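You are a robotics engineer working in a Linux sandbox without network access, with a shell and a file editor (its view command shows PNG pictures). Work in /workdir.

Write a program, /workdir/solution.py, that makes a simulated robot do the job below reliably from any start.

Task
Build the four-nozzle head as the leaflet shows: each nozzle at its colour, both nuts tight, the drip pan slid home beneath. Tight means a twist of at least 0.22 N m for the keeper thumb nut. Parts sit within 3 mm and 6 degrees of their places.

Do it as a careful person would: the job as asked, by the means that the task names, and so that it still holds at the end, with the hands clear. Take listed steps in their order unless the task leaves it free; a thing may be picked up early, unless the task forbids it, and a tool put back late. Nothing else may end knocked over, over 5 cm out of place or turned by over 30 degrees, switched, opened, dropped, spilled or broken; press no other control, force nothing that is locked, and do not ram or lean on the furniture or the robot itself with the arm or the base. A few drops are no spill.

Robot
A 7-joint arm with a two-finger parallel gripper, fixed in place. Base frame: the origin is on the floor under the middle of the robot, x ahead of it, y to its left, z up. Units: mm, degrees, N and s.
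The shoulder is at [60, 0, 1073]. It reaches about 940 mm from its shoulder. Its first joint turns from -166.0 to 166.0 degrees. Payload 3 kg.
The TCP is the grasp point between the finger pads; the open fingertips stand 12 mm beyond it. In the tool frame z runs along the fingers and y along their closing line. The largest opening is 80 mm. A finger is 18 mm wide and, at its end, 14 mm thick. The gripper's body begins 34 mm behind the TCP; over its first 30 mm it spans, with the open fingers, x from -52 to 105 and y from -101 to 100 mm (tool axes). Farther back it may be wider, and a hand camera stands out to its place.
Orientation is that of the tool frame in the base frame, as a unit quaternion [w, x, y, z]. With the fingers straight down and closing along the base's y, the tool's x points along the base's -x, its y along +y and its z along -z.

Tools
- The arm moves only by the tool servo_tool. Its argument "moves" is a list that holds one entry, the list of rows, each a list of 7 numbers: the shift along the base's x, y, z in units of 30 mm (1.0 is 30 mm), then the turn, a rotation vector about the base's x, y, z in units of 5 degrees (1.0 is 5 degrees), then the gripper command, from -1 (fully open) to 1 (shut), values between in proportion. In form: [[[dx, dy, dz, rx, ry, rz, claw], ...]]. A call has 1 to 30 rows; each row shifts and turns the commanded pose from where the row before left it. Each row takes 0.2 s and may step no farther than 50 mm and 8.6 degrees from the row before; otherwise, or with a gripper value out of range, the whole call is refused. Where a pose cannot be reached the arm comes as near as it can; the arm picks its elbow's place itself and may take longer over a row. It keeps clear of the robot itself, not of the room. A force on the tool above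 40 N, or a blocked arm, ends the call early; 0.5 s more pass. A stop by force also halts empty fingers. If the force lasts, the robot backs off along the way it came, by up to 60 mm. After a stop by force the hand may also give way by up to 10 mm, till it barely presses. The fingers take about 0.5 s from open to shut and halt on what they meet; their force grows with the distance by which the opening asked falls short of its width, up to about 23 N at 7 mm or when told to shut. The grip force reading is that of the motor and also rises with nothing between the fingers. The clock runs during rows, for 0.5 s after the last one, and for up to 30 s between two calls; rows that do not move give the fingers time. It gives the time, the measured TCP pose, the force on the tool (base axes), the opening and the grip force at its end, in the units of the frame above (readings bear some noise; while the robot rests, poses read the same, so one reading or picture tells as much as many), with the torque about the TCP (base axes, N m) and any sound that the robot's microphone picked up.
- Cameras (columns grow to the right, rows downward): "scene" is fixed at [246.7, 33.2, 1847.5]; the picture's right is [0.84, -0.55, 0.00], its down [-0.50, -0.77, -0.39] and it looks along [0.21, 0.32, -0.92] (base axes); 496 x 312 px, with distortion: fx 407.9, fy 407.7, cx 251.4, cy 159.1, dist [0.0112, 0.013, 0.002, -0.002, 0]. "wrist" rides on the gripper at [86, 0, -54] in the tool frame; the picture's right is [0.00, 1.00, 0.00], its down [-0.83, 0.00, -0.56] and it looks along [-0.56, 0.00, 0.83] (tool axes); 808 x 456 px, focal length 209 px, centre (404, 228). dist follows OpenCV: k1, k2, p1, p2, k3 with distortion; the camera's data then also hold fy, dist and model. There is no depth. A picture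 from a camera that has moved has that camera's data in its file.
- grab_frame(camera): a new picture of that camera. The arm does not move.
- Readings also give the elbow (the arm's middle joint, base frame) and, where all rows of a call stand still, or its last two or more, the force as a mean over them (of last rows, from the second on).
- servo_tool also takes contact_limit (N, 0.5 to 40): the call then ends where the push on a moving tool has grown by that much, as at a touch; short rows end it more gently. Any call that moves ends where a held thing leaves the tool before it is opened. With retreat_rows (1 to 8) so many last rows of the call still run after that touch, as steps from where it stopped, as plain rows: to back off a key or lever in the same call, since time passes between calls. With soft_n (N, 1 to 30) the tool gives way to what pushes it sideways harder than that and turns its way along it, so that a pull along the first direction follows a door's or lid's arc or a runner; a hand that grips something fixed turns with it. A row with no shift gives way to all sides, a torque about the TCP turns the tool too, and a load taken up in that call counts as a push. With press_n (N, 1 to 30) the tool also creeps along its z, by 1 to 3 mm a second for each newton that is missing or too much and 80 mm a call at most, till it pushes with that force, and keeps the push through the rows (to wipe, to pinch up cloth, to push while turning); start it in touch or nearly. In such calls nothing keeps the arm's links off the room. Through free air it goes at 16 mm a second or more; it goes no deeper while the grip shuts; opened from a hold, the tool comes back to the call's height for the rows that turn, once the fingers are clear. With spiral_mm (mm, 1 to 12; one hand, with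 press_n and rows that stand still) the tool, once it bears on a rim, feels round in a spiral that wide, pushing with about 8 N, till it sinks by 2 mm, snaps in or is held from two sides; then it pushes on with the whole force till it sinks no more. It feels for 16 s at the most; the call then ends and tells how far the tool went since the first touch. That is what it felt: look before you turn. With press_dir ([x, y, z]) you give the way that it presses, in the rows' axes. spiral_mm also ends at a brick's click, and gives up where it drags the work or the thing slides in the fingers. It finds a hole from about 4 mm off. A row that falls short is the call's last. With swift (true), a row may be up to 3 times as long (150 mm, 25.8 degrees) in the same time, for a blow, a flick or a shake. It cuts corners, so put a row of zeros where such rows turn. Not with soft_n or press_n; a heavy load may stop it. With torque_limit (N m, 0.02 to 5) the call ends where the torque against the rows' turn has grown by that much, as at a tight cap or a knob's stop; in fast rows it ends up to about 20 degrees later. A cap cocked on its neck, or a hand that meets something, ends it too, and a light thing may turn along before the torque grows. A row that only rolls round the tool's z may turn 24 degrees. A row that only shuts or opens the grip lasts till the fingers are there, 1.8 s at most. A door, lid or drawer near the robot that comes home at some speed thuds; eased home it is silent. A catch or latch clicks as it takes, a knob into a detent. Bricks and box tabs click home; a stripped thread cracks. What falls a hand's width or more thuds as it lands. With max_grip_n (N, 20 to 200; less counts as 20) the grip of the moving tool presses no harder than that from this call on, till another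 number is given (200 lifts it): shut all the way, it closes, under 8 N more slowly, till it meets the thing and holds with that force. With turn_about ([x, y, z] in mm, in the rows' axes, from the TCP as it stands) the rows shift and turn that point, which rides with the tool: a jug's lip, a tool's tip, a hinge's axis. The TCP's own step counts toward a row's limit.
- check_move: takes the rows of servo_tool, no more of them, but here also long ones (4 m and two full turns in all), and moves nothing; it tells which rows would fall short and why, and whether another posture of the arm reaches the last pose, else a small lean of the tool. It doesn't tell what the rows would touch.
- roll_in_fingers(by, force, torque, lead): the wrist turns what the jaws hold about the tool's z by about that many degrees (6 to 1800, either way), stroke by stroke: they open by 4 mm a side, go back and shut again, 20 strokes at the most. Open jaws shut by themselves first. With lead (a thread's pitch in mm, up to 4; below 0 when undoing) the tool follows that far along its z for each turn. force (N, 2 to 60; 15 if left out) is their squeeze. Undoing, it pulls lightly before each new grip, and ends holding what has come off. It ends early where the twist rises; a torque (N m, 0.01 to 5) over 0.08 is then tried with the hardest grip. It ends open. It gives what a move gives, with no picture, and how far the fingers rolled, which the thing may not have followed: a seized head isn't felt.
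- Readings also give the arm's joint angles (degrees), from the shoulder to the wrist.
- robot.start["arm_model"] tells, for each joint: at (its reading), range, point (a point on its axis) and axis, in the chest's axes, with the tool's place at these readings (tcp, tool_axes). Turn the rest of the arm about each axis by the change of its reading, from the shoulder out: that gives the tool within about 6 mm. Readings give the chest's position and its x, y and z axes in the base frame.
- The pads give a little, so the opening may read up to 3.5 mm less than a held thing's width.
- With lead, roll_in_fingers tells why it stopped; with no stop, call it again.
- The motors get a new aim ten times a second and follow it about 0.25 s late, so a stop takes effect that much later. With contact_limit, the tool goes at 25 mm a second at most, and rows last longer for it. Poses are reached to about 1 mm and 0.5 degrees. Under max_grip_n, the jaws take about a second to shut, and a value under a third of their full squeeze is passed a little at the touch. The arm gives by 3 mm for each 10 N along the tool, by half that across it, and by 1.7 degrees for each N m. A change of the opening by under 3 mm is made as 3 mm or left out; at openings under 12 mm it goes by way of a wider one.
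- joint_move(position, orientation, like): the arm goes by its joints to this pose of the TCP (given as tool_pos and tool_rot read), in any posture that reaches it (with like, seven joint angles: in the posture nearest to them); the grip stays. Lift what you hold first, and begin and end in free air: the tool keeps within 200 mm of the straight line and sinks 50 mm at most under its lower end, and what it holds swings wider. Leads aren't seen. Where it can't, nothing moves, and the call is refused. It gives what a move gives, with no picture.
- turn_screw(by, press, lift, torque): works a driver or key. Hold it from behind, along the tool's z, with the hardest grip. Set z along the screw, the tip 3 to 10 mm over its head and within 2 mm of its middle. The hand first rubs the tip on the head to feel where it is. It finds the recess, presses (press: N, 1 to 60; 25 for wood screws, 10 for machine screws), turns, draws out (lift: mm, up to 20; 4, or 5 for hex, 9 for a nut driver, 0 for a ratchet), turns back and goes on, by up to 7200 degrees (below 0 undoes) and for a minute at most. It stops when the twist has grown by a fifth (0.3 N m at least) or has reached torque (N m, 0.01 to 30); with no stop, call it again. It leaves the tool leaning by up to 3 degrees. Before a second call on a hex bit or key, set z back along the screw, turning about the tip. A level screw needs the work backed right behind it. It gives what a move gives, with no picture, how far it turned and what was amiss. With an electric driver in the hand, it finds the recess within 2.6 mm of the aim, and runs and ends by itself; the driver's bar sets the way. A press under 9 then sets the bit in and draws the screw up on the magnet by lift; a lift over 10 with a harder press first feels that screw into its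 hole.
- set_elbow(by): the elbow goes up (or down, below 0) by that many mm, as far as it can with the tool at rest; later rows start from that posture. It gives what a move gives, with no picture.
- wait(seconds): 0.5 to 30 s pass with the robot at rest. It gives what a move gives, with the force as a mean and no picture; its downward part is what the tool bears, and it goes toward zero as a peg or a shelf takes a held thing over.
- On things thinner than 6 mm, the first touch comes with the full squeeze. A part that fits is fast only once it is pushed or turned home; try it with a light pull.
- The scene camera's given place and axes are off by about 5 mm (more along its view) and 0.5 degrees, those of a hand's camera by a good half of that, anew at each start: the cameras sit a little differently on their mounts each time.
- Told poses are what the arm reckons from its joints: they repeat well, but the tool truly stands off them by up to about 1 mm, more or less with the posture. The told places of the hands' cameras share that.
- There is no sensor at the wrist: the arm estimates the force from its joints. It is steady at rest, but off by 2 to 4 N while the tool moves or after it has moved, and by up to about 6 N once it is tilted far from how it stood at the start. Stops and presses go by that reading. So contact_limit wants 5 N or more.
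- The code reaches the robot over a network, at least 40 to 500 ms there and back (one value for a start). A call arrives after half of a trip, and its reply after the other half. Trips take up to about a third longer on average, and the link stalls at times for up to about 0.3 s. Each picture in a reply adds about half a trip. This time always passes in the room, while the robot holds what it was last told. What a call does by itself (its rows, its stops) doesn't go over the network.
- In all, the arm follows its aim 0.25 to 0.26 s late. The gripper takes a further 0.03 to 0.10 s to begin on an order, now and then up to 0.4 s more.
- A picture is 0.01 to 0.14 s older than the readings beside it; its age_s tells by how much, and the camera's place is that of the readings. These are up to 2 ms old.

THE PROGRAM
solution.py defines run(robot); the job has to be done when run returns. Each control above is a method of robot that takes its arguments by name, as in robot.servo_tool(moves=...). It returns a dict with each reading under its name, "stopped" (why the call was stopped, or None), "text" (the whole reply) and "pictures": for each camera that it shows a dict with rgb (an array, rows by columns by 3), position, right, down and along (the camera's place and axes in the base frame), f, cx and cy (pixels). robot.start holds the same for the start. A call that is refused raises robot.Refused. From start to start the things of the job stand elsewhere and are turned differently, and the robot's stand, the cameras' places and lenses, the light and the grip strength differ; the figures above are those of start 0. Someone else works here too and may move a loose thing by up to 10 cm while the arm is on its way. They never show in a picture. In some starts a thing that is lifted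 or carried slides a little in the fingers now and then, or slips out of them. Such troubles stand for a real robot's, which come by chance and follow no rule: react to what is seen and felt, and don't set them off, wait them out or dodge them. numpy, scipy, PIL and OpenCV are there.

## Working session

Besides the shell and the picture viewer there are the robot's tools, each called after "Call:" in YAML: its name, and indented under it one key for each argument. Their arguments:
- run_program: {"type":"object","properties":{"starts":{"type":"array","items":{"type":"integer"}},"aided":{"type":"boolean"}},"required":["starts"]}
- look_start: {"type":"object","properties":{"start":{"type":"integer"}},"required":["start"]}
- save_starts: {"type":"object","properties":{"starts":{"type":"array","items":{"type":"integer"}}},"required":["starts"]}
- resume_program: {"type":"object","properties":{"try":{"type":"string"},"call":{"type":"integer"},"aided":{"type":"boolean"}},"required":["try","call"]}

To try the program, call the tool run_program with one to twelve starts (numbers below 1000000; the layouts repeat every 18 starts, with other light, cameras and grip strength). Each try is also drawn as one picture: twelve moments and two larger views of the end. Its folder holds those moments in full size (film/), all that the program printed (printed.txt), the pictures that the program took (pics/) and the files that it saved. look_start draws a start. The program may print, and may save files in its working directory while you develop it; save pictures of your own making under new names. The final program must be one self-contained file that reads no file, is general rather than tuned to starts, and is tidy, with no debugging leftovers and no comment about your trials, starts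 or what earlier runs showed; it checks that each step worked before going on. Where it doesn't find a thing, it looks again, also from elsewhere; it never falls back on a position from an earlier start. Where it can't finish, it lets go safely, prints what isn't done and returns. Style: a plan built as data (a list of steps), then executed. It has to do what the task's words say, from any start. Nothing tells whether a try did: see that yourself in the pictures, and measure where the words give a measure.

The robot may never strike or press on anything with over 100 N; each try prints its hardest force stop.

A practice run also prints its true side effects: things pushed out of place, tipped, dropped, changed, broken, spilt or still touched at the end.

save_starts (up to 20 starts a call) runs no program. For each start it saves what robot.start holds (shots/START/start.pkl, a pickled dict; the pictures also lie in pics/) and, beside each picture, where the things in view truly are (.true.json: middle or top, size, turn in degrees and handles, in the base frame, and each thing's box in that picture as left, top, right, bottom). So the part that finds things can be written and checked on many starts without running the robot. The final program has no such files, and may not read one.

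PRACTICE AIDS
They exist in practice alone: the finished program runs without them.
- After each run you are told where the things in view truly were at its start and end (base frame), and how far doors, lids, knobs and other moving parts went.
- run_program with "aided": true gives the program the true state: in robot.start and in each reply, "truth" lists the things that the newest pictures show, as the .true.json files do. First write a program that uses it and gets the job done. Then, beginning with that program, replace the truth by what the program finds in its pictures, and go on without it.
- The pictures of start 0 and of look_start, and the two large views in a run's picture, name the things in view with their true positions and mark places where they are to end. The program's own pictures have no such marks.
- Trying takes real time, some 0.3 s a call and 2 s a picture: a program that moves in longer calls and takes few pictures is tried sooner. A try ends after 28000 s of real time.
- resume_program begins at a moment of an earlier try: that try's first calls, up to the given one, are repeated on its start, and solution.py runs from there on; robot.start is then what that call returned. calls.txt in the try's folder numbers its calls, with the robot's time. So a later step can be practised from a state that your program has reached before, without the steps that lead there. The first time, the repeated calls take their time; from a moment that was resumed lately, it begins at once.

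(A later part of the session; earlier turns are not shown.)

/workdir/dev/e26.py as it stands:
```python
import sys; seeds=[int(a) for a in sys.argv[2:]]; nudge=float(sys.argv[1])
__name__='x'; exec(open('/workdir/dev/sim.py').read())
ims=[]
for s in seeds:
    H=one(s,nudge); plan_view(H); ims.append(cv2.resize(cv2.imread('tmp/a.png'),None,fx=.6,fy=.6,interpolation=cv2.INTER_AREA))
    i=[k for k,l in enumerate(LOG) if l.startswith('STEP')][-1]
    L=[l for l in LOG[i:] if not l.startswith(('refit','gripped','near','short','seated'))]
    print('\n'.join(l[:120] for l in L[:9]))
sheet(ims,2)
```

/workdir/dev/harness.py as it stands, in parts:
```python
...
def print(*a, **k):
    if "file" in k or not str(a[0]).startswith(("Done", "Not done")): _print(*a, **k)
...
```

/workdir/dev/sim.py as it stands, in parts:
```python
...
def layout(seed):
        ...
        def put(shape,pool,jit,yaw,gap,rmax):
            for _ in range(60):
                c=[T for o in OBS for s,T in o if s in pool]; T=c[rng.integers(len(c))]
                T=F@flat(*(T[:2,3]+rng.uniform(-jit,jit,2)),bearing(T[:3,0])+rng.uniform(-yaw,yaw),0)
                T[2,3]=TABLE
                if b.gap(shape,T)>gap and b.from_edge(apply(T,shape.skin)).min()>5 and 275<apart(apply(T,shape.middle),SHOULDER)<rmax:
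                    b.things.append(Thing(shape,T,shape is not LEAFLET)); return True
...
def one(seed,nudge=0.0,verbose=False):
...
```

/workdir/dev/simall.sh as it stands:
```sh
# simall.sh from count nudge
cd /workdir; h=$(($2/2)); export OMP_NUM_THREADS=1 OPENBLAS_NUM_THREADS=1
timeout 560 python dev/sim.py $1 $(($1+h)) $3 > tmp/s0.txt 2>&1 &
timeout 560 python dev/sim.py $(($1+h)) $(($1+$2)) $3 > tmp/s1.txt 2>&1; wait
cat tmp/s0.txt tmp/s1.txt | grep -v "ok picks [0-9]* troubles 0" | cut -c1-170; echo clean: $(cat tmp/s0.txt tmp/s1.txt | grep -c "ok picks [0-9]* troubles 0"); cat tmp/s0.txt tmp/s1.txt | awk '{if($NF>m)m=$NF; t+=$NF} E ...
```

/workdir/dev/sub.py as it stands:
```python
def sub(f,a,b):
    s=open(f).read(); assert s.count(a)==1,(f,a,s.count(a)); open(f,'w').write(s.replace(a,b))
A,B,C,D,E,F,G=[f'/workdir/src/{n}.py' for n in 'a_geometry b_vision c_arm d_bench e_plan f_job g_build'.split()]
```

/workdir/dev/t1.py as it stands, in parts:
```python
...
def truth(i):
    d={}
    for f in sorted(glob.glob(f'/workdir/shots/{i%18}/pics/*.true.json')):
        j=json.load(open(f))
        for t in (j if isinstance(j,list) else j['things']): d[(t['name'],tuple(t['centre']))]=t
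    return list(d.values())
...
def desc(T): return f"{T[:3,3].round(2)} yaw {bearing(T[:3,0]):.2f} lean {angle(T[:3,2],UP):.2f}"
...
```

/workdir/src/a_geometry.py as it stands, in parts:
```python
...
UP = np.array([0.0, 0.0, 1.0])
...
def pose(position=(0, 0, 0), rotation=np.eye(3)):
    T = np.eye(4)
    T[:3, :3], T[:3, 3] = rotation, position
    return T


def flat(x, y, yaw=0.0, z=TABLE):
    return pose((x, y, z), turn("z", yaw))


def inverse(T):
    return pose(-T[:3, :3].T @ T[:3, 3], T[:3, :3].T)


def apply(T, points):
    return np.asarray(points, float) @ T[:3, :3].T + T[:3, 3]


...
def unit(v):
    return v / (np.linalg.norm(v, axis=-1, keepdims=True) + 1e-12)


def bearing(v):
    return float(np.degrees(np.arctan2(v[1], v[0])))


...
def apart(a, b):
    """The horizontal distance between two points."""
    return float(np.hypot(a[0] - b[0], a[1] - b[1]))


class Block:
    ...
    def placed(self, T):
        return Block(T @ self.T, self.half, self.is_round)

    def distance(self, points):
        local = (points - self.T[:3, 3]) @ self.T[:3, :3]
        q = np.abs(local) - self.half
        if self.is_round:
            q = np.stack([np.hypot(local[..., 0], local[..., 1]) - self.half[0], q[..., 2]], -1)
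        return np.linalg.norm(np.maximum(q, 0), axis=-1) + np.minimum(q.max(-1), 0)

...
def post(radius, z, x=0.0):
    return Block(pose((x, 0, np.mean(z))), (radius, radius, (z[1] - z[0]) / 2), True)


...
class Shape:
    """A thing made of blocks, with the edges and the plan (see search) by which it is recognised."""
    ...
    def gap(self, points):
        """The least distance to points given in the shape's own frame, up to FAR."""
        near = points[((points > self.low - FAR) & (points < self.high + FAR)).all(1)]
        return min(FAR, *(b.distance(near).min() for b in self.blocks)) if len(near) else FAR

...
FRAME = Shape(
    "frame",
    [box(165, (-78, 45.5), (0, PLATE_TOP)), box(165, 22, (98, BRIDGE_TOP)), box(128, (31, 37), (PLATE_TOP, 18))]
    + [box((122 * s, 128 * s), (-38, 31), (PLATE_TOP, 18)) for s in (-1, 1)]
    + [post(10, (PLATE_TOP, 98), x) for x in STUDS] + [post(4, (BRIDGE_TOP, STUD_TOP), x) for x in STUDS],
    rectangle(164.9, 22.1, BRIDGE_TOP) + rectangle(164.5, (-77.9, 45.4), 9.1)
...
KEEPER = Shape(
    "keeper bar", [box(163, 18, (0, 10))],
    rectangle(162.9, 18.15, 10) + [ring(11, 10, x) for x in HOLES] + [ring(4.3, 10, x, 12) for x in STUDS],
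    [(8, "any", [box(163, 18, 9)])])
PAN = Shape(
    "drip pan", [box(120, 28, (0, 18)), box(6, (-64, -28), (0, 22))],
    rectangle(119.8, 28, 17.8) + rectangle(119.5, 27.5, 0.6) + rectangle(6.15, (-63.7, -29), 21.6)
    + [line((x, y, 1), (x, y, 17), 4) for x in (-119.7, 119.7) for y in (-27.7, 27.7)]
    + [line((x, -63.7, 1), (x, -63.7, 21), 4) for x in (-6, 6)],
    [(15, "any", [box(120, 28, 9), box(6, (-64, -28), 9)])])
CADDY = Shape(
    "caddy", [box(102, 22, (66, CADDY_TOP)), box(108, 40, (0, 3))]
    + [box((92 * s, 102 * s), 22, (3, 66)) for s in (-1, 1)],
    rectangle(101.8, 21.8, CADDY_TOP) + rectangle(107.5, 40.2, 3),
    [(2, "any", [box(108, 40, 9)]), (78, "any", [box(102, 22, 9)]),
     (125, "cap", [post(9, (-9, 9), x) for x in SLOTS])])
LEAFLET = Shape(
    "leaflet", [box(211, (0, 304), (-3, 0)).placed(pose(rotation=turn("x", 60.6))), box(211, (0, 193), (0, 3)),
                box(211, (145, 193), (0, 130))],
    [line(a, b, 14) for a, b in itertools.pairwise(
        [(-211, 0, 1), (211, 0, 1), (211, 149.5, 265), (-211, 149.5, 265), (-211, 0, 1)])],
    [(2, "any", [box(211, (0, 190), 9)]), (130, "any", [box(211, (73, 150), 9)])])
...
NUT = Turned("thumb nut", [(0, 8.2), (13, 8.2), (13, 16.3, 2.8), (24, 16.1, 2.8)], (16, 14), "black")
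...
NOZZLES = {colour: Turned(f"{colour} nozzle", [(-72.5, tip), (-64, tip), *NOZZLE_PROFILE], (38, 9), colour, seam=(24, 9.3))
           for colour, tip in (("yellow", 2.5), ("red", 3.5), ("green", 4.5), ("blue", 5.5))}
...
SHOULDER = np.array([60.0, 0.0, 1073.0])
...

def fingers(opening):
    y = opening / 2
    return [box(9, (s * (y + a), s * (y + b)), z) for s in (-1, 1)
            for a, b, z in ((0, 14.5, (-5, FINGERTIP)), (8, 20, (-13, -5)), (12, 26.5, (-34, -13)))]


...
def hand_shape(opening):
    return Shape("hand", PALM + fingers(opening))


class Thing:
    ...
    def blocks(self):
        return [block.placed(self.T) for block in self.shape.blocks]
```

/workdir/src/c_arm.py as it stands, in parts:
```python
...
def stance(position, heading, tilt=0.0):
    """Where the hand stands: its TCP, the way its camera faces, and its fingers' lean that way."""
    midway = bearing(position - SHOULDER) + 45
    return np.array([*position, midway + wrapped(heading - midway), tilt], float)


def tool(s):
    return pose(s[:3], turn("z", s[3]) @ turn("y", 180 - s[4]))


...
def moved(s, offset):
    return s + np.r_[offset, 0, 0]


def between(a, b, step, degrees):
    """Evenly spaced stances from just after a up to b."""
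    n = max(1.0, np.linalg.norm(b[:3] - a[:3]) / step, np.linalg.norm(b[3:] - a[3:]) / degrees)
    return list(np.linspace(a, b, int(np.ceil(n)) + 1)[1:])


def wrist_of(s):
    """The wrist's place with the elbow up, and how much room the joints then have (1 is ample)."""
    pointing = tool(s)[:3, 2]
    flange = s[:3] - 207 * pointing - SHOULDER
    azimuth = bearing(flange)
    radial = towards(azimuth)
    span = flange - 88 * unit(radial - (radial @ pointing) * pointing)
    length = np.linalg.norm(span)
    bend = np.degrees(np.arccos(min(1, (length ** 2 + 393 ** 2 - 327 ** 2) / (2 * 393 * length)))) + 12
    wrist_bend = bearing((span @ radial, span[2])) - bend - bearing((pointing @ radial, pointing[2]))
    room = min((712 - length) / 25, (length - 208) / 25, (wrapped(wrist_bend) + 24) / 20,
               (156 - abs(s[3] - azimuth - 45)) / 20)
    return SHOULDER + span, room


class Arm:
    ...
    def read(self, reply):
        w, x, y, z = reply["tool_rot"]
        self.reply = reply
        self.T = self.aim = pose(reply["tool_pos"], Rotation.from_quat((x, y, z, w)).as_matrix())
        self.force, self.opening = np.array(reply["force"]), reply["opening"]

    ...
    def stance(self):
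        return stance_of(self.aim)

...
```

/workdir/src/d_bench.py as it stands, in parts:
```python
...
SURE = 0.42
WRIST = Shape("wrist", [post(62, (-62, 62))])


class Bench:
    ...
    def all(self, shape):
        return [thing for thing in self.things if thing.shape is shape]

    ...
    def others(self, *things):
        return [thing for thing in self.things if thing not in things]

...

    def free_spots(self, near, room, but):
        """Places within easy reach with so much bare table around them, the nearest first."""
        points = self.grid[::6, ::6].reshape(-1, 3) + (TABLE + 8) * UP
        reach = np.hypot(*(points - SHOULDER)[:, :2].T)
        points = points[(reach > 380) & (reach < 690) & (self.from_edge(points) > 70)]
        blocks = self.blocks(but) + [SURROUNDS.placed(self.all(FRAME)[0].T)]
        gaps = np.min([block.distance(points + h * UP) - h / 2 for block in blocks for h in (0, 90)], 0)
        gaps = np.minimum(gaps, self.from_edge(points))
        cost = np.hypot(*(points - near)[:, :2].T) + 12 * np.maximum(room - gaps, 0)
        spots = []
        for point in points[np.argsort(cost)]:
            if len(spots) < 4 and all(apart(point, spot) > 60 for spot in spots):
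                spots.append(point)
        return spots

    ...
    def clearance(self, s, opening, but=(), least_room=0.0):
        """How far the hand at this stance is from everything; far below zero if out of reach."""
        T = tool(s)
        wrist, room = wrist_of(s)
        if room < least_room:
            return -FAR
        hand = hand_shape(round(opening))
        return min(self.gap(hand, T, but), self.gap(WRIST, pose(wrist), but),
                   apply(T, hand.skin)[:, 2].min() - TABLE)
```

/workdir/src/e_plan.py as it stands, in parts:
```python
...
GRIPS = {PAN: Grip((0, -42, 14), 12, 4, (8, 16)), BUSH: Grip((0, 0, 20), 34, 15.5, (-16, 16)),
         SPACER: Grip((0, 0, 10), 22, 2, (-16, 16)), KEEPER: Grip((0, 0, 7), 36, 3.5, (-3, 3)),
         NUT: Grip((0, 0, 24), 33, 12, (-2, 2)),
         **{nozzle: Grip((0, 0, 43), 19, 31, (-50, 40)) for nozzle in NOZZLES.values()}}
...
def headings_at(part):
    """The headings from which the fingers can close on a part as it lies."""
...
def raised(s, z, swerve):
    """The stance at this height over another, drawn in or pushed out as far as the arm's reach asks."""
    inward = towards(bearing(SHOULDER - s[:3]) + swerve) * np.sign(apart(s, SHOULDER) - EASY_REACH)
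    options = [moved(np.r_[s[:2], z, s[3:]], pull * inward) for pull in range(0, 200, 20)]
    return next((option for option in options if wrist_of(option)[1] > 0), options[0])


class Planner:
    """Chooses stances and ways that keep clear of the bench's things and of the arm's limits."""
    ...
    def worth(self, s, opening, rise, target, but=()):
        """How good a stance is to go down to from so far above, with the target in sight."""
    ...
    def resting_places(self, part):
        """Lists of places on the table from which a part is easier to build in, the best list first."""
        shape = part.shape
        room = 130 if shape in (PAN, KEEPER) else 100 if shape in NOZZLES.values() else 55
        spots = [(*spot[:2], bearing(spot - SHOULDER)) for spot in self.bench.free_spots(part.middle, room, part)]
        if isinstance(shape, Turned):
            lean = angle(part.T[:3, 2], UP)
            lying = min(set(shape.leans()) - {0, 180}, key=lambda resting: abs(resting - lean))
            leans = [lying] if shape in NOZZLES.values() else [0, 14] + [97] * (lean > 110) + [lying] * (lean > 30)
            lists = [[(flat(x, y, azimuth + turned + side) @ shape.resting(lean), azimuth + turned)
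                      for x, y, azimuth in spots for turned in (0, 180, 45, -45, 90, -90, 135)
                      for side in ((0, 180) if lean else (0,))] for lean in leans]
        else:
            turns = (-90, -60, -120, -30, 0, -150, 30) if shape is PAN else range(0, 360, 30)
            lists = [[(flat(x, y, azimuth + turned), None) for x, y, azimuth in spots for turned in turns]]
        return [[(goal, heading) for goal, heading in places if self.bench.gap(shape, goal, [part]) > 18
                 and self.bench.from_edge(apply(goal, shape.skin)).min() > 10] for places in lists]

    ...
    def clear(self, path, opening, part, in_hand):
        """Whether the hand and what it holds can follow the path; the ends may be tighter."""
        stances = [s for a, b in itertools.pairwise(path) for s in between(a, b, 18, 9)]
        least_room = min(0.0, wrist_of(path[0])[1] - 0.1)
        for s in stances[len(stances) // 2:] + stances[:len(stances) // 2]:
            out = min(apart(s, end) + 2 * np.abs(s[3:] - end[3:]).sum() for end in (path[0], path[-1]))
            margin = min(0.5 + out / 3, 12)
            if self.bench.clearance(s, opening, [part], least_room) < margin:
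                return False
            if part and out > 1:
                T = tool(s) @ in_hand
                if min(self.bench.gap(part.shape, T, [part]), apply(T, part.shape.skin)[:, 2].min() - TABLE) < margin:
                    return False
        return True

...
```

```bash
cd /workdir; python - <<'E'
exec(open('dev/sub.py').read())
sub(E,'''    return next((option for option in options if wrist_of(option)[1] > 0), options[0])
''','''    least_room = min(0.0, wrist_of(s)[1] - 0.1)
    return next((option for option in options
                 if all(wrist_of(t)[1] > least_room for t in between(s, option, 36, 9))), options[0])
''')
E
cat > dev/e27.py <<'E'
__name__='x'; exec(open('/workdir/dev/sim.py').read())
b,r=layout(28); n=max(b.all(NUT),key=lambda t:apart(t.middle,SHOULDER)); print(apart(n.middle,SHOULDER))
az=bearing(n.middle-SHOULDER); P=Planner(b)
for tilt in (22,28,34,40,-28,-34,-40):
  for dh in (-30,-15,0,15,30):
    s=stance(apply(n.T,(0,0,24)),az+dh+(180 if tilt<0 else 0),tilt)
    rooms=[wrist_of(moved(s,h*UP))[1] for h in (0,42)]
    if min(rooms)>0:
        T=tool(s); print(tilt,dh,np.round(rooms,2),[(t.shape.name,round(g,1)) for t in b.things if (g:=b.gap(hand_shape(49),T,b.others(t)))<8],P.worth(s,49,42,s[:3]))
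E
python dev/e27.py; python dev/e26.py 0 25 38 | grep -E "^[0-9]"
```

```text
846.2832178447858
22 -30 [0.03 0.32] [('leaflet', np.float64(-4.8))] -inf
22 -15 [0.27 0.57] [('leaflet', np.float64(5.9))] -inf
22 0 [0.35 0.66] [] -inf
22 15 [0.27 0.57] [] -inf
22 30 [0.03 0.32] [] -inf
28 -30 [0.44 0.77] [('leaflet', np.float64(-1.5))] -inf
28 -15 [0.71 1.06] [] -inf
28 0 [0.8  1.16] [] -inf
28 15 [0.71 1.06] [] -inf
28 30 [0.44 0.77] [('guide bush', np.float64(5.0))] -inf
34 -30 [0.76 1.14] [('leaflet', np.float64(-0.4))] -inf
34 -15 [1.05 1.45] [] -inf
34 0 [1.14 1.55] [('frame', np.float64(6.0))] -inf
34 15 [1.05 1.45] [] -inf
34 30 [0.76 1.14] [('guide bush', np.float64(2.3))] -inf
40 -30 [1.   1.43] [('frame', np.float64(2.9)), ('leaflet', np.float64(-1.3))] -inf
40 -15 [1.28 1.49] [('frame', np.float64(5.5))] -inf
40 0 [1.32 1.38] [('frame', np.float64(-6.1))] -inf
40 15 [1.28 1.49] [('frame', np.float64(3.5))] -inf
40 30 [1.   1.43] [('guide bush', np.float64(0.7))] -inf
-28 -30 [0.44 0.77] [('leaflet', np.float64(-1.5))] -inf
-28 -15 [0.71 1.06] [] -inf
-28 0 [0.8  1.05] [] -inf
-28 15 [0.2 0.2] [] -inf
-34 -30 [0.76 1.14] [('leaflet', np.float64(-0.4))] -inf
-34 -15 [1.05 1.45] [] -inf
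-34 0 [1.05 1.05] [] -inf
-34 15 [0.18 0.18] [] -inf
-40 -30 [1.   1.43] [('leaflet', np.float64(-1.3))] -inf
-40 -15 [1.28 1.49] [('frame', np.float64(5.5))] -inf
-40 0 [1.05 1.05] [('frame', np.float64(-6.1))] -inf
-40 15 [0.16 0.16] [('frame', np.float64(3.5))] -inf
25 ok picks 15 troubles 0 [] cpu 16
38 FAIL screw thumb nut 1 tight: there is no clear way for the hand picks 22 troubles 8  cpu 40
```

```bash
cd /workdir; cat > dev/e27.py <<'E'
__name__='x'; exec(open('/workdir/dev/sim.py').read())
calls=[]; w=Planner.way
def way(self,*a):
    calls.append(a); return w(self,*a)
Planner.way=way
H=one(int(sys.argv[1]),float(sys.argv[2])); start,end,op,part,ih=calls[-1]; print(start,end,op,part and part.shape.name,apart(start,SHOULDER),apart(end,SHOULDER),wrist_of(start)[1],wrist_of(end)[1])
for z in (860,900,960,1020,1080):
    a,b=raised(start,z,0),raised(end,z,0); print(z,a,b)
    for leg in ((start,a),(a,b),(b,end)):
        print('   ',[(round(H.bench.clearance(s,op,[part],-9)),round(wrist_of(s)[1],1)) for s in between(*leg,30,20)])
E
python dev/e27.py 38 0 | sed 's/np.float64//g'
```

```text
38 FAIL screw thumb nut 1 tight: there is no clear way for the hand picks 22 troubles 8  cpu 41
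[555.59  74.74 922.5  -78.41   0.  ] [346.82  15.76 806.     3.14   0.  ] 80.0 None 501.1905682896424 287.2490482272537 1.2004764580138754 0.0034784285899650057
860 [555.59  74.74 860.   -78.41   0.  ] [366.79  16.85 860.     3.14   0.  ]
    [(20, (1.2)), (-1, (1.2)), (-10, (1.2))]
    [(-6, (1.8)), (-9, (2.4)), (-7, (2.4)), (14, (2.3)), (30, (2.3)), (30, (1.6)), (30, (0.5))]
    [(30, (0.2)), (30, (0.0))]
900 [555.59  74.74 900.   -78.41   0.  ] [366.79  16.85 900.     3.14   0.  ]
    [(18, (1.2))]
    [(9, (1.8)), (-4, (2.4)), (16, (2.8)), (29, (2.7)), (30, (2.7)), (30, (1.6)), (30, (0.6))]
    [(30, (0.3)), (30, (0.1)), (30, (-0.0)), (30, (0.0))]
960 [555.59  74.74 960.   -78.41   0.  ] [386.76  17.95 960.     3.14   0.  ]
    [(30, (1.2)), (30, (1.2))]
    [(30, (1.9)), (30, (2.6)), (30, (3.3)), (30, (3.3)), (30, (3.0)), (30, (2.0))]
    [(30, (1.4)), (30, (0.9)), (30, (0.5)), (30, (0.2)), (30, (0.0)), (30, (0.0))]
1020 [ 555.59   74.74 1020.    -78.41    0.  ] [ 386.76   17.95 1020.      3.14    0.  ]
    [(30, (1.2)), (30, (1.2)), (30, (1.2)), (30, (1.2))]
    [(30, (1.9)), (30, (2.6)), (30, (3.3)), (30, (3.8)), (30, (3.9)), (30, (3.1))]
    [(30, (2.3)), (30, (1.7)), (30, (1.1)), (30, (0.6)), (30, (0.3)), (30, (0.1)), (30, (-0.0)), (30, (0.0))]
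1080 [ 555.59   74.74 1080.    -78.41    0.  ] [ 386.76   17.95 1080.      3.14    0.  ]
    [(30, (1.2)), (30, (1.2)), (30, (1.2)), (30, (1.2)), (30, (1.2)), (30, (1.2))]
    [(30, (1.9)), (30, (2.6)), (30, (3.3)), (30, (4.1)), (30, (4.4)), (30, (4.5))]
    [(30, (3.7)), (30, (2.9)), (30, (2.2)), (30, (1.5)), (30, (1.0)), (30, (0.5)), (30, (0.2)), (30, (-0.0)), (30, (-0.1)), (30, (0.0))]
```

```bash
cd /workdir; python - <<'E'
exec(open('dev/sub.py').read())
sub(E,'''least_room = min(0.0, wrist_of(path[0])[1] - 0.1)''','''least_room = min(0.0, wrist_of(path[0])[1] - 0.2, wrist_of(path[-1])[1] - 0.2)''')
E
sh dev/simall.sh 100 64 0.15
```

```text
108 FAIL slide the drip pan home: the drip pan lies where the fingers can't take it picks 0 troubles 8  cpu 0
121 FAIL seat guide bush 4: the guide bush lies where the fingers can't take it picks 4 troubles 8  cpu 23
132 FAIL put spacer 2 on its stud: the spacer lies where the fingers can't take it picks 12 troubles 8  cpu 29
141 FAIL put spacer 2 on its stud: the spacer lies where the fingers can't take it picks 11 troubles 8  cpu 55
143 FAIL put spacer 2 on its stud: the spacer lies where the fingers can't take it picks 11 troubles 8  cpu 35
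155 FAIL lay the keeper bar over the nozzles: the keeper bar lies where the fingers can't take it picks 13 troubles 8  cpu 27
clean: 54
cpu max 55 mean 17.4333
```

```bash
cd /workdir; python dev/e26.py 0.15 108 121 132 141 143 155 | grep -E "^[0-9]|nudged" | cut -c1-100
```

```text
108 FAIL slide the drip pan home: the drip pan lies where the fingers can't take it picks 0 troubles
121 FAIL seat guide bush 4: the guide bush lies where the fingers can't take it picks 4 troubles 8  
132 FAIL put spacer 2 on its stud: the spacer lies where the fingers can't take it picks 12 troubles
141 FAIL put spacer 2 on its stud: the spacer lies where the fingers can't take it picks 11 troubles
143 FAIL put spacer 2 on its stud: the spacer lies where the fingers can't take it picks 11 troubles
155 FAIL lay the keeper bar over the nozzles: the keeper bar lies where the fingers can't take it pi
```

View /workdir/tmp/a.png

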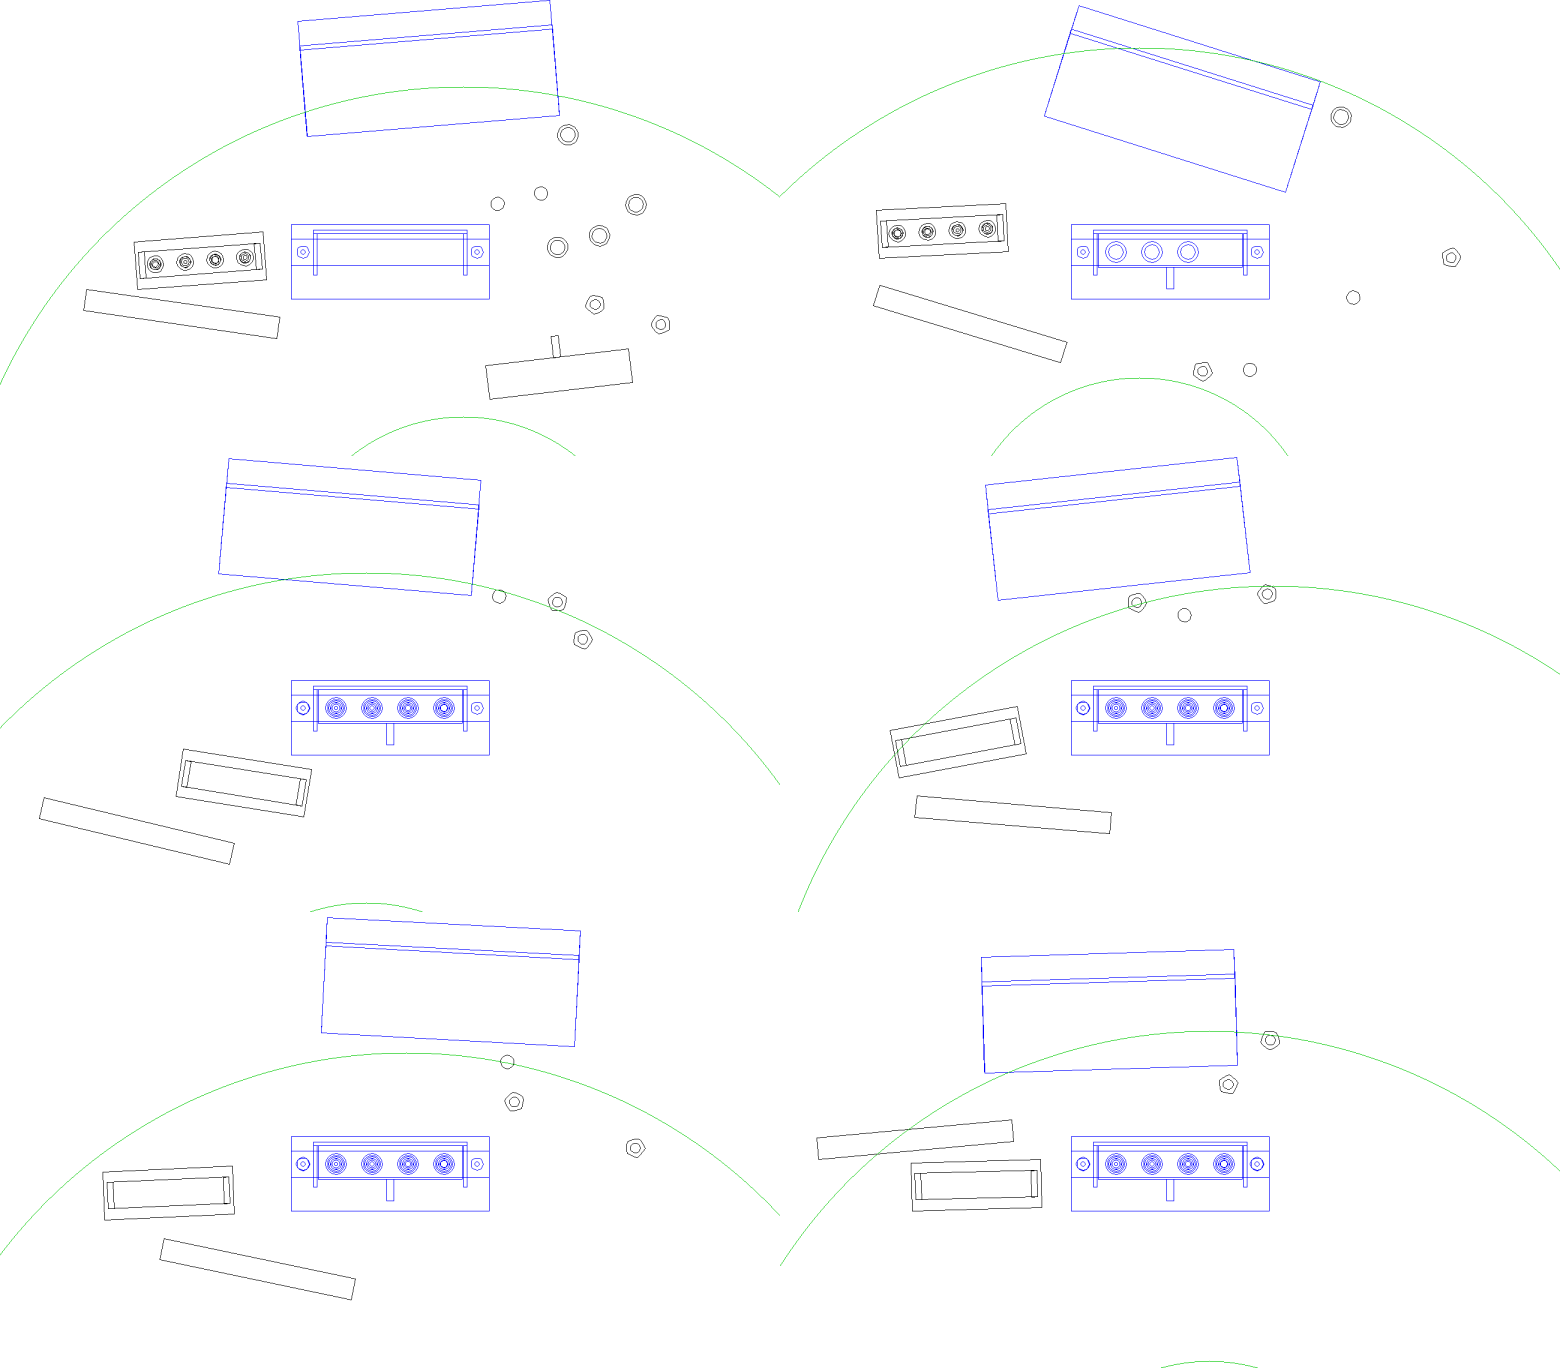

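```bash
cd /workdir; cat > dev/e27.py <<'E'
__name__='x'; exec(open('/workdir/dev/sim.py').read())
b,r=layout(108); p=b.all(PAN)[0]; P=Planner(b); iF=inverse(b.all(FRAME)[0].T)
print([apply(iF,s)[:2].round() for s in b.free_spots(p.middle,130,p)]); print([[desc(iF@g) for g,h in l] for l in P.resting_places(p)])
pt=apply(p.T,GRIPS[PAN].point)
for h in headings_at(p):
    print([ (t,round(P.worth(stance(pt+2*UP,h,t),28,42,pt),1)) for t in (0,8,-8,15,-15)], stance(pt,h)[3]-bearing(pt-SHOULDER))
E
python dev/e27.py | sed 's/np.float64//g'
```

```text
[array([ 297., -182.]), array([503.,  -2.]), array([ 383., -182.]), array([ 263., -103.])]
[[]]
[(0, -inf), (8, -inf), (-8, -inf), (15, -inf), (-15, -inf)] 207.1634459125728
[(0, (8.5)), (8, (9.0)), (-8, (6.1)), (15, (7.7)), (-15, (5.1))] 27.16344591257277
```

```bash
cd /workdir; python - <<'E'
exec(open('dev/sub.py').read())
sub(D,'''    def free_spots(self, near, room, but):''','''    def free_spots(self, near, room, count, but):''')
sub(D,'''if len(spots) < 4 and all(apart(point, spot) > 60 for spot in spots):''','''if len(spots) < count and all(apart(point, spot) > 45 for spot in spots):''')
sub(E,'''        room = 130 if shape in (PAN, KEEPER) else 100 if shape in NOZZLES.values() else 55
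        spots = [(*spot[:2], bearing(spot - SHOULDER)) for spot in self.bench.free_spots(part.middle, room, part)]
''','''        room, count = (130, 20) if shape in (PAN, KEEPER) else (100, 8) if shape in NOZZLES.values() else (55, 5)
        spots = [(*spot[:2], bearing(spot - SHOULDER)) for spot in self.bench.free_spots(part.middle, room, count, part)]
''')
s=open('dev/sim.py').read()
s=s.replace("275<apart(apply(T,shape.middle),SHOULDER)<rmax:","275<apart(apply(T,shape.middle),SHOULDER)<rmax-(70 if rmax<900 and abs((inverse(F)@T)[0,3])<230 else 0) and (shape is LEAFLET or b.gap(shape,T,b.others(*b.all(LEAFLET)))>29):")
open('dev/sim.py','w').write(s)
E
python dev/e26.py 0.15 108 | head -1; sh dev/simall.sh 200 60 0.15
```

```text
108 ok picks 16 troubles 0 [] cpu 15
204 FAIL screw thumb nut 2 tight: the thumb nut lies where the fingers can't take it picks 15 troubles 8  cpu 38
226 FAIL seat guide bush 4: the guide bush lies where the fingers can't take it picks 4 troubles 8  cpu 21
229 FAIL lay the keeper bar over the nozzles: the keeper bar lies where the fingers can't take it picks 12 troubles 8  cpu 26
233 FAIL lay the keeper bar over the nozzles: the keeper bar lies where the fingers can't take it picks 11 troubles 8  cpu 26
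243 FAIL seat guide bush 4: the guide bush lies where the fingers can't take it picks 4 troubles 8  cpu 17
247 FAIL seat guide bush 4: the guide bush lies where the fingers can't take it picks 6 troubles 8  cpu 24
251 FAIL lay the keeper bar over the nozzles: the keeper bar lies where the fingers can't take it picks 11 troubles 8  cpu 27
clean: 52
cpu max 38 mean 18.7797Exception ignored on flushing sys.stdout:
BrokenPipeError: [Errno 32] Broken pipe
```

```bash
cd /workdir; python dev/e26.py 0.15 204 226 229 233 243 247 | grep -E "^[0-9]|nudged" | cut -c1-100
```

```text
204 FAIL screw thumb nut 2 tight: the thumb nut lies where the fingers can't take it picks 15 troubl
226 FAIL seat guide bush 4: the guide bush lies where the fingers can't take it picks 4 troubles 8  
229 FAIL lay the keeper bar over the nozzles: the keeper bar lies where the fingers can't take it pi
233 FAIL lay the keeper bar over the nozzles: the keeper bar lies where the fingers can't take it pi
243 FAIL seat guide bush 4: the guide bush lies where the fingers can't take it picks 4 troubles 8  
247 FAIL seat guide bush 4: the guide bush lies where the fingers can't take it picks 6 troubles 8  
```

View /workdir/tmp/a.png

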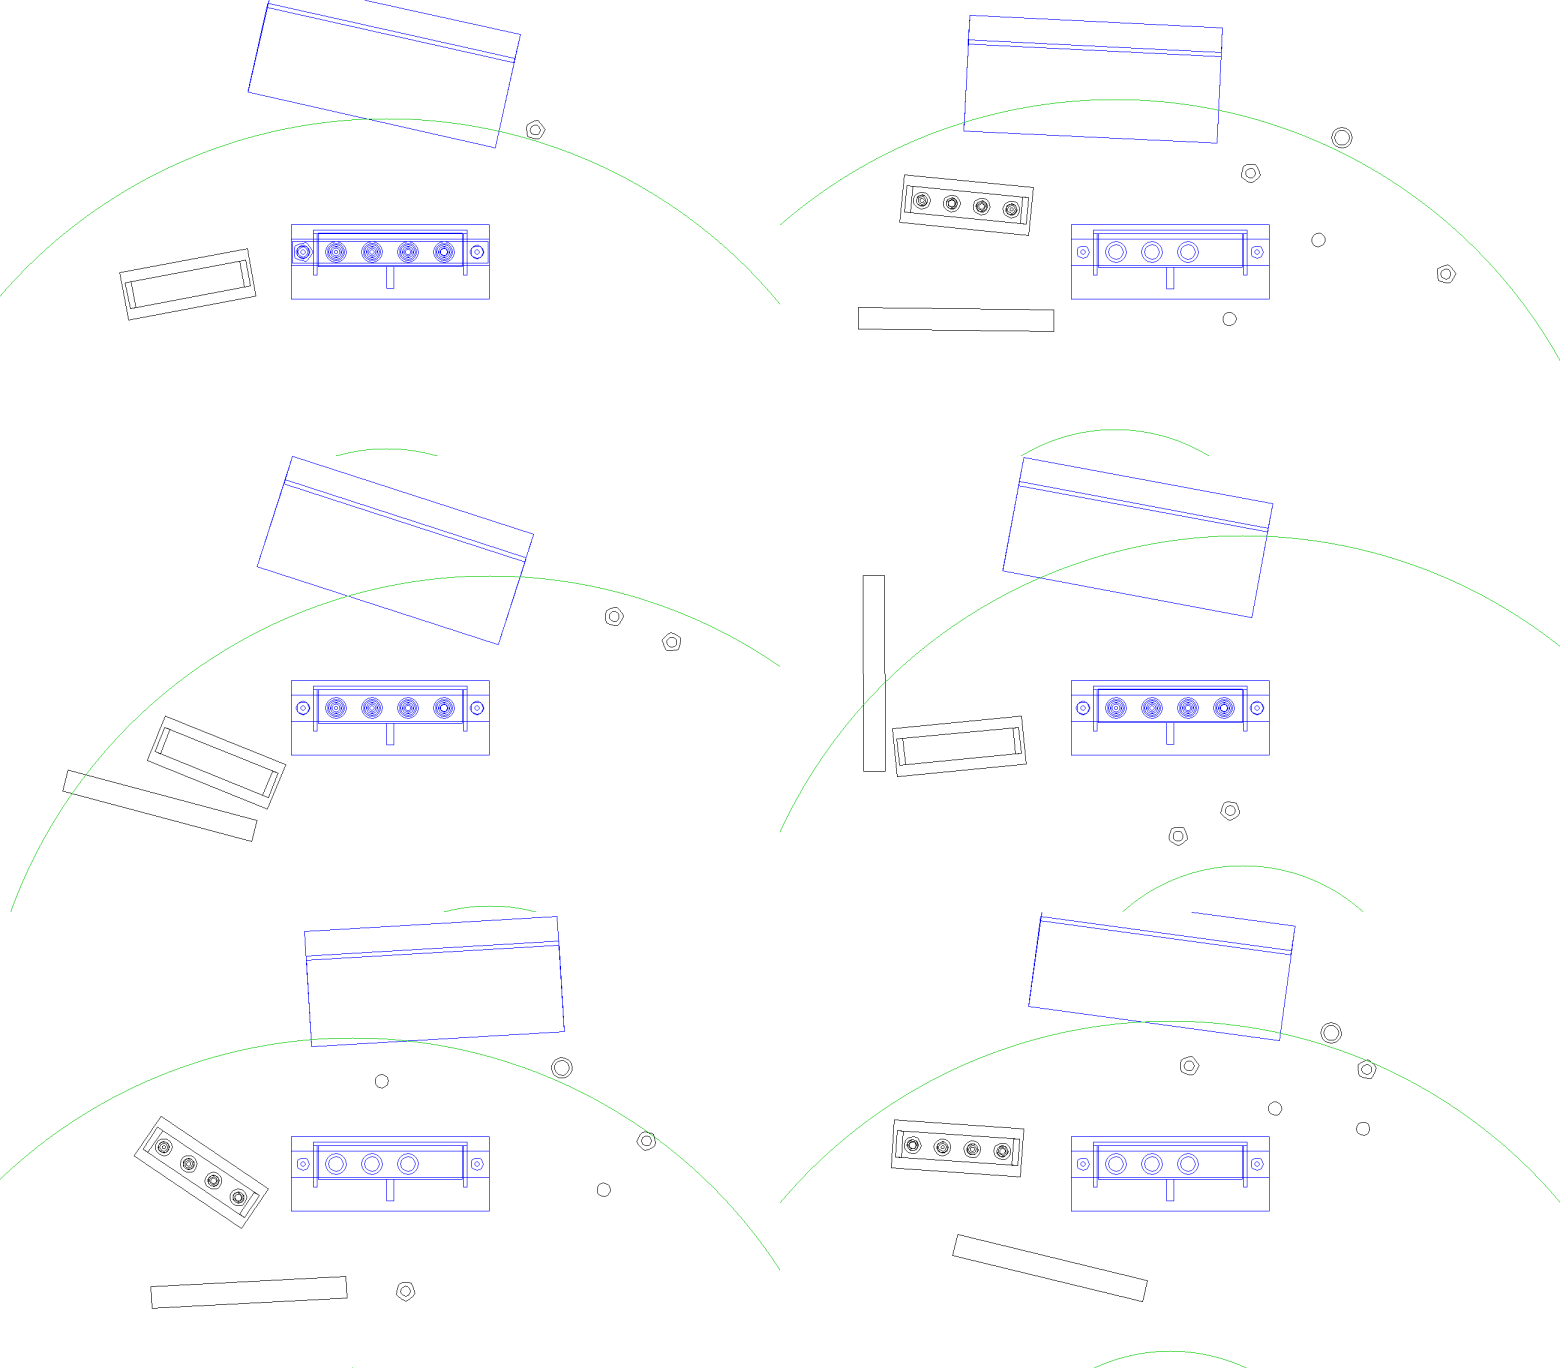

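```bash
cd /workdir; ls runs/021_start13/film runs/021_start13/pics | head -40; python - <<'E'
import cv2,glob
fs=sorted(glob.glob('/workdir/runs/021_start13/film/*.png'))+sorted(glob.glob('/workdir/runs/021_start13/film/*.jpg'))
print([(f.split('/')[-1],cv2.imread(f).shape) for f in fs][:3])
E
```

```text
runs/021_start13/film:
00_0s.png
01_26s.png
02_56s.png
03_80s.png
04_107s.png
05_135s.png
06_179s.png
07_222s.png
08_275s.png
09_344s.png
10_536s.png
11_725s.png

runs/021_start13/pics:
000_scene.json
000_scene.png
000_wrist.json
000_wrist.png
001_scene.json
001_scene.png
004_wrist.json
004_wrist.png
007_wrist.json
007_wrist.png
009_wrist.json
009_wrist.png
012_wrist.json
012_wrist.png
015_wrist.json
015_wrist.png
017_wrist.json
017_wrist.png
020_wrist.json
020_wrist.png
022_wrist.json
022_wrist.png
025_wrist.json
025_wrist.png
027_wrist.json
[('00_0s.png', (400, 640, 3)), ('01_26s.png', (400, 640, 3)), ('02_56s.png', (400, 640, 3))]
```

```bash
cd /workdir; python - <<'E'
import cv2,glob,numpy as np
fs=sorted(glob.glob('/workdir/runs/021_start13/film/*.png'))
cv2.imwrite('tmp/a.png',np.vstack([np.hstack([cv2.imread(fs[i]) for i in r]) for r in ((3,6),(8,10))]))
E
```

```text
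(no output)
```

View /workdir/tmp/a.png

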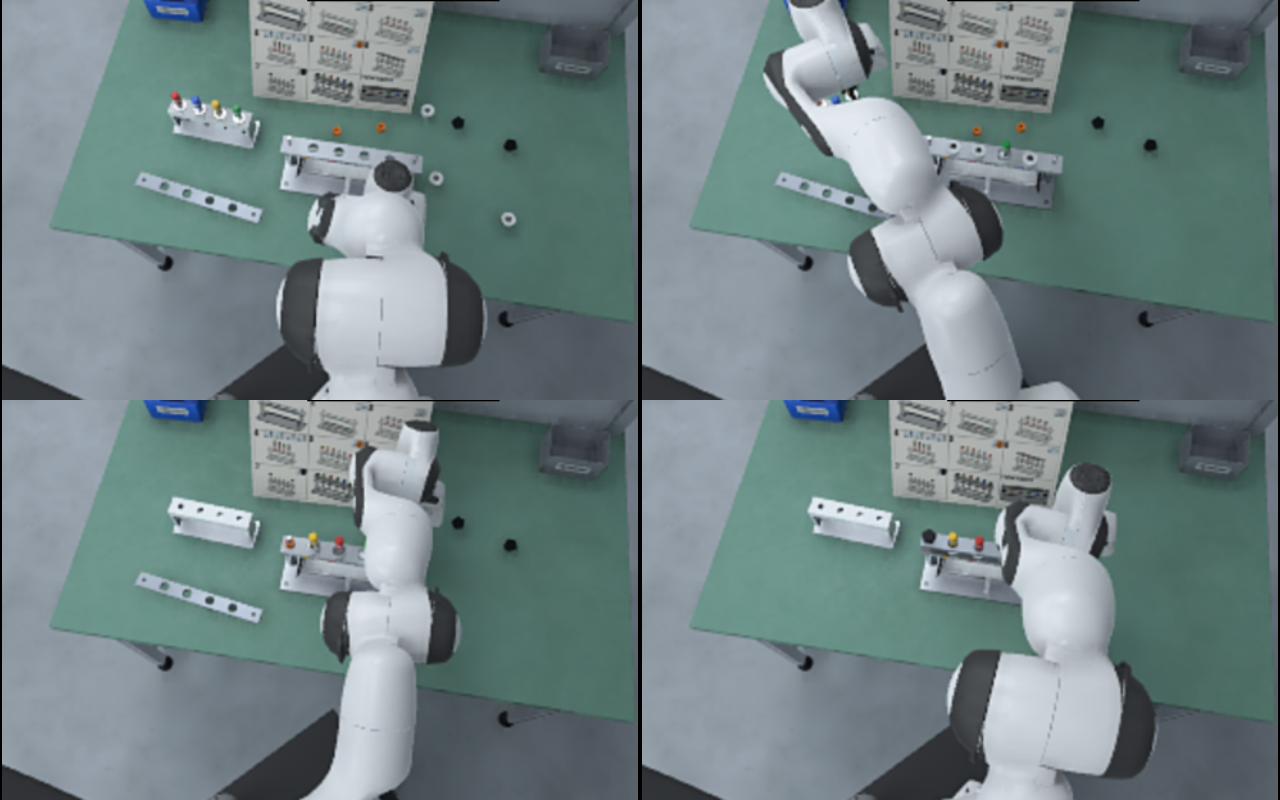

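```bash
cd /workdir; python - <<'E'
exec(open('dev/sub.py').read())
sub(C,'''    """The wrist's place with the elbow up, and how much room the joints then have (1 is ample)."""''',
'''    """The wrist's pose with the elbow up, and how much room the joints then have (1 is ample)."""''')
sub(C,'''    span = flange - 88 * unit(radial - (radial @ pointing) * pointing)
''','''    outward = unit(radial - (radial @ pointing) * pointing)
    span = flange - 88 * outward
''')
sub(C,'''    return SHOULDER + span, room''','''    return pose(SHOULDER + span, np.c_[outward, pointing, np.cross(outward, pointing)]), room''')
sub(D,'''WRIST = Shape("wrist", [post(62, (-62, 62))])
''','')
sub(A,'''

def fingers(opening):''','''WRIST = Shape("wrist", [post(54, (-56, 100)), post(46, (100, 128))])


def fingers(opening):''')
sub(D,'self.gap(WRIST, pose(wrist), but)','self.gap(WRIST, wrist, but)')
E
sed -n '/^PALM/,/^def fingers/p' src/a_geometry.py; python dev/e26.py 0.15 204 226 243 247 | grep -E "^[0-9]|nudged" | cut -c1-100;  sh dev/simall.sh -16 16 0
```

```text
PALM = [box(22, 101, (-50, -34)), box(31, 101, (-100, -50)), box((-52, -28), 18, (-86, -46)),
        box((30, 78), 6, (-100, -66)), box(13, 13, (-24, 3)).placed(CAMERA),
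        post(45, (-160, -100)), box(40, (-90, 0), (-142, -100)), box(12, (40, 106), (-120, -90)),
        post(60, (-265, -160))]
WRIST = Shape("wrist", [post(54, (-56, 100)), post(46, (100, 128))])


def fingers(opening):
204 FAIL screw thumb nut 2 tight: the thumb nut lies where the fingers can't take it picks 15 troubl
226 FAIL seat guide bush 4: the guide bush lies where the fingers can't take it picks 4 troubles 8  
243 FAIL seat guide bush 4: the guide bush lies where the fingers can't take it picks 4 troubles 8  
247 FAIL seat guide bush 4: the guide bush lies where the fingers can't take it picks 6 troubles 8  
clean: 16
cpu max 24 mean 17.5
```

```bash
cd /workdir; cat > dev/e27.py <<'E'
exec(open('/workdir/dev/t1.py').read())
FAR=300
for i in range(18):
    tr={t['name']:t for t in truth(i)}
    k,c,p=tr['keeper bar'],tr['nozzle caddy'],tr['drip pan']
    K=flat(*k['centre'][:2],k['yaw']); Cd=flat(*c['centre'][:2],c['yaw'])
    if k['size'][0]<k['size'][1]: K=K@flat(0,0,90,0)
    if c['size'][0]<c['size'][1]: Cd=Cd@flat(0,0,90,0)
    top=CADDY.blocks[0].placed(Cd)
    print(i,'gap %.0f'%CADDY.gap(apply(inverse(Cd)@K,KEEPER.skin)),'middle to top %.0f'%top.distance(K[:3,3]+70*UP),'r keeper %.0f caddy %.0f pan %.0f'%tuple(apart(t['centre'],SHOULDER) for t in (k,c,p)),'small',sorted(round(apart(t['centre'],SHOULDER)) for t in truth(i) if t['name'] in('guide bush','keeper thumb nut','orange spacer'))[::7])
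E
python dev/e27.py
```

```text
Traceback (most recent call last):
  File "/workdir/dev/e27.py", line 5, in <module>
    k,c,p=tr['keeper bar'],tr['nozzle caddy'],tr['drip pan']
                           ~~^^^^^^^^^^^^^^^^
KeyError: 'nozzle caddy'
```

```bash
cd /workdir; python - <<'E'
s=open('dev/e27.py').read()
s=s.replace("    k,c,p=tr['keeper bar'],tr['nozzle caddy'],tr['drip pan']","""    nz=np.array([t['centre'] for n,t in tr.items() if 'trial' in n])
    if len(nz)<4 or 'keeper bar' not in tr or 'drip pan' not in tr: print(i,'-'); continue
    d=np.linalg.svd(nz-nz.mean(0))[2][0]
    k,c,p=tr['keeper bar'],dict(centre=nz.mean(0),yaw=bearing(d),size=(2,1)),tr['drip pan']""")
s=s.replace("[::7])",")")
open('dev/e27.py','w').write(s)
E
python dev/e27.py
```

```text
0 gap 183 middle to top 235 r keeper 510 caddy 816 pan 578 small [453, 475, 604, 689, 750, 761, 785, 806]
1 gap 115 middle to top 170 r keeper 418 caddy 681 pan 407 small [362, 366, 553, 626, 661, 674, 683, 737]
2 gap 35 middle to top 72 r keeper 735 caddy 588 pan 426 small [558, 567, 597, 631, 637, 759, 776, 798]
3 gap 27 middle to top 131 r keeper 412 caddy 609 pan 511 small [323, 332, 391, 455, 566, 612, 646, 661]
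4 gap 23 middle to top 109 r keeper 455 caddy 597 pan 398 small [299, 301, 342, 542, 564, 575, 601, 670]
5 gap 144 middle to top 194 r keeper 455 caddy 708 pan 541 small [523, 569, 617, 635, 671, 727, 762, 785]
6 gap 45 middle to top 100 r keeper 502 caddy 697 pan 628 small [475, 500, 718, 722, 726, 777, 855, 867]
7 gap 96 middle to top 191 r keeper 876 caddy 589 pan 542 small [431, 466, 475, 666, 721, 744, 798, 822]
8 gap 29 middle to top 78 r keeper 526 caddy 665 pan 473 small [565, 609, 620, 715, 745, 767, 778, 817]
9 gap 72 middle to top 195 r keeper 566 caddy 818 pan 517 small [438, 607, 667, 732, 748, 753, 758, 767]
10 gap 137 middle to top 187 r keeper 635 caddy 799 pan 482 small [473, 499, 587, 599, 678, 700, 765, 827]
11 gap 36 middle to top 148 r keeper 396 caddy 584 pan 423 small [281, 514, 558, 559, 587, 594, 649, 713]
12 gap 101 middle to top 157 r keeper 459 caddy 648 pan 495 small [336, 396, 527, 533, 623, 642, 659, 663]
13 gap 127 middle to top 175 r keeper 628 caddy 780 pan 436 small [431, 584, 590, 686, 701, 759, 762, 768]
14 gap 90 middle to top 201 r keeper 446 caddy 669 pan 520 small [349, 392, 620, 648, 675, 719, 771, 790]
15 gap 109 middle to top 154 r keeper 518 caddy 657 pan 363 small [355, 426, 530, 611, 615, 671, 718, 740]
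16 gap 62 middle to top 98 r keeper 670 caddy 686 pan 414 small [356, 391, 514, 592, 597, 605, 628, 639]
17 gap 57 middle to top 102 r keeper 562 caddy 718 pan 478 small [482, 593, 594, 673, 692, 731, 774, 850]
```

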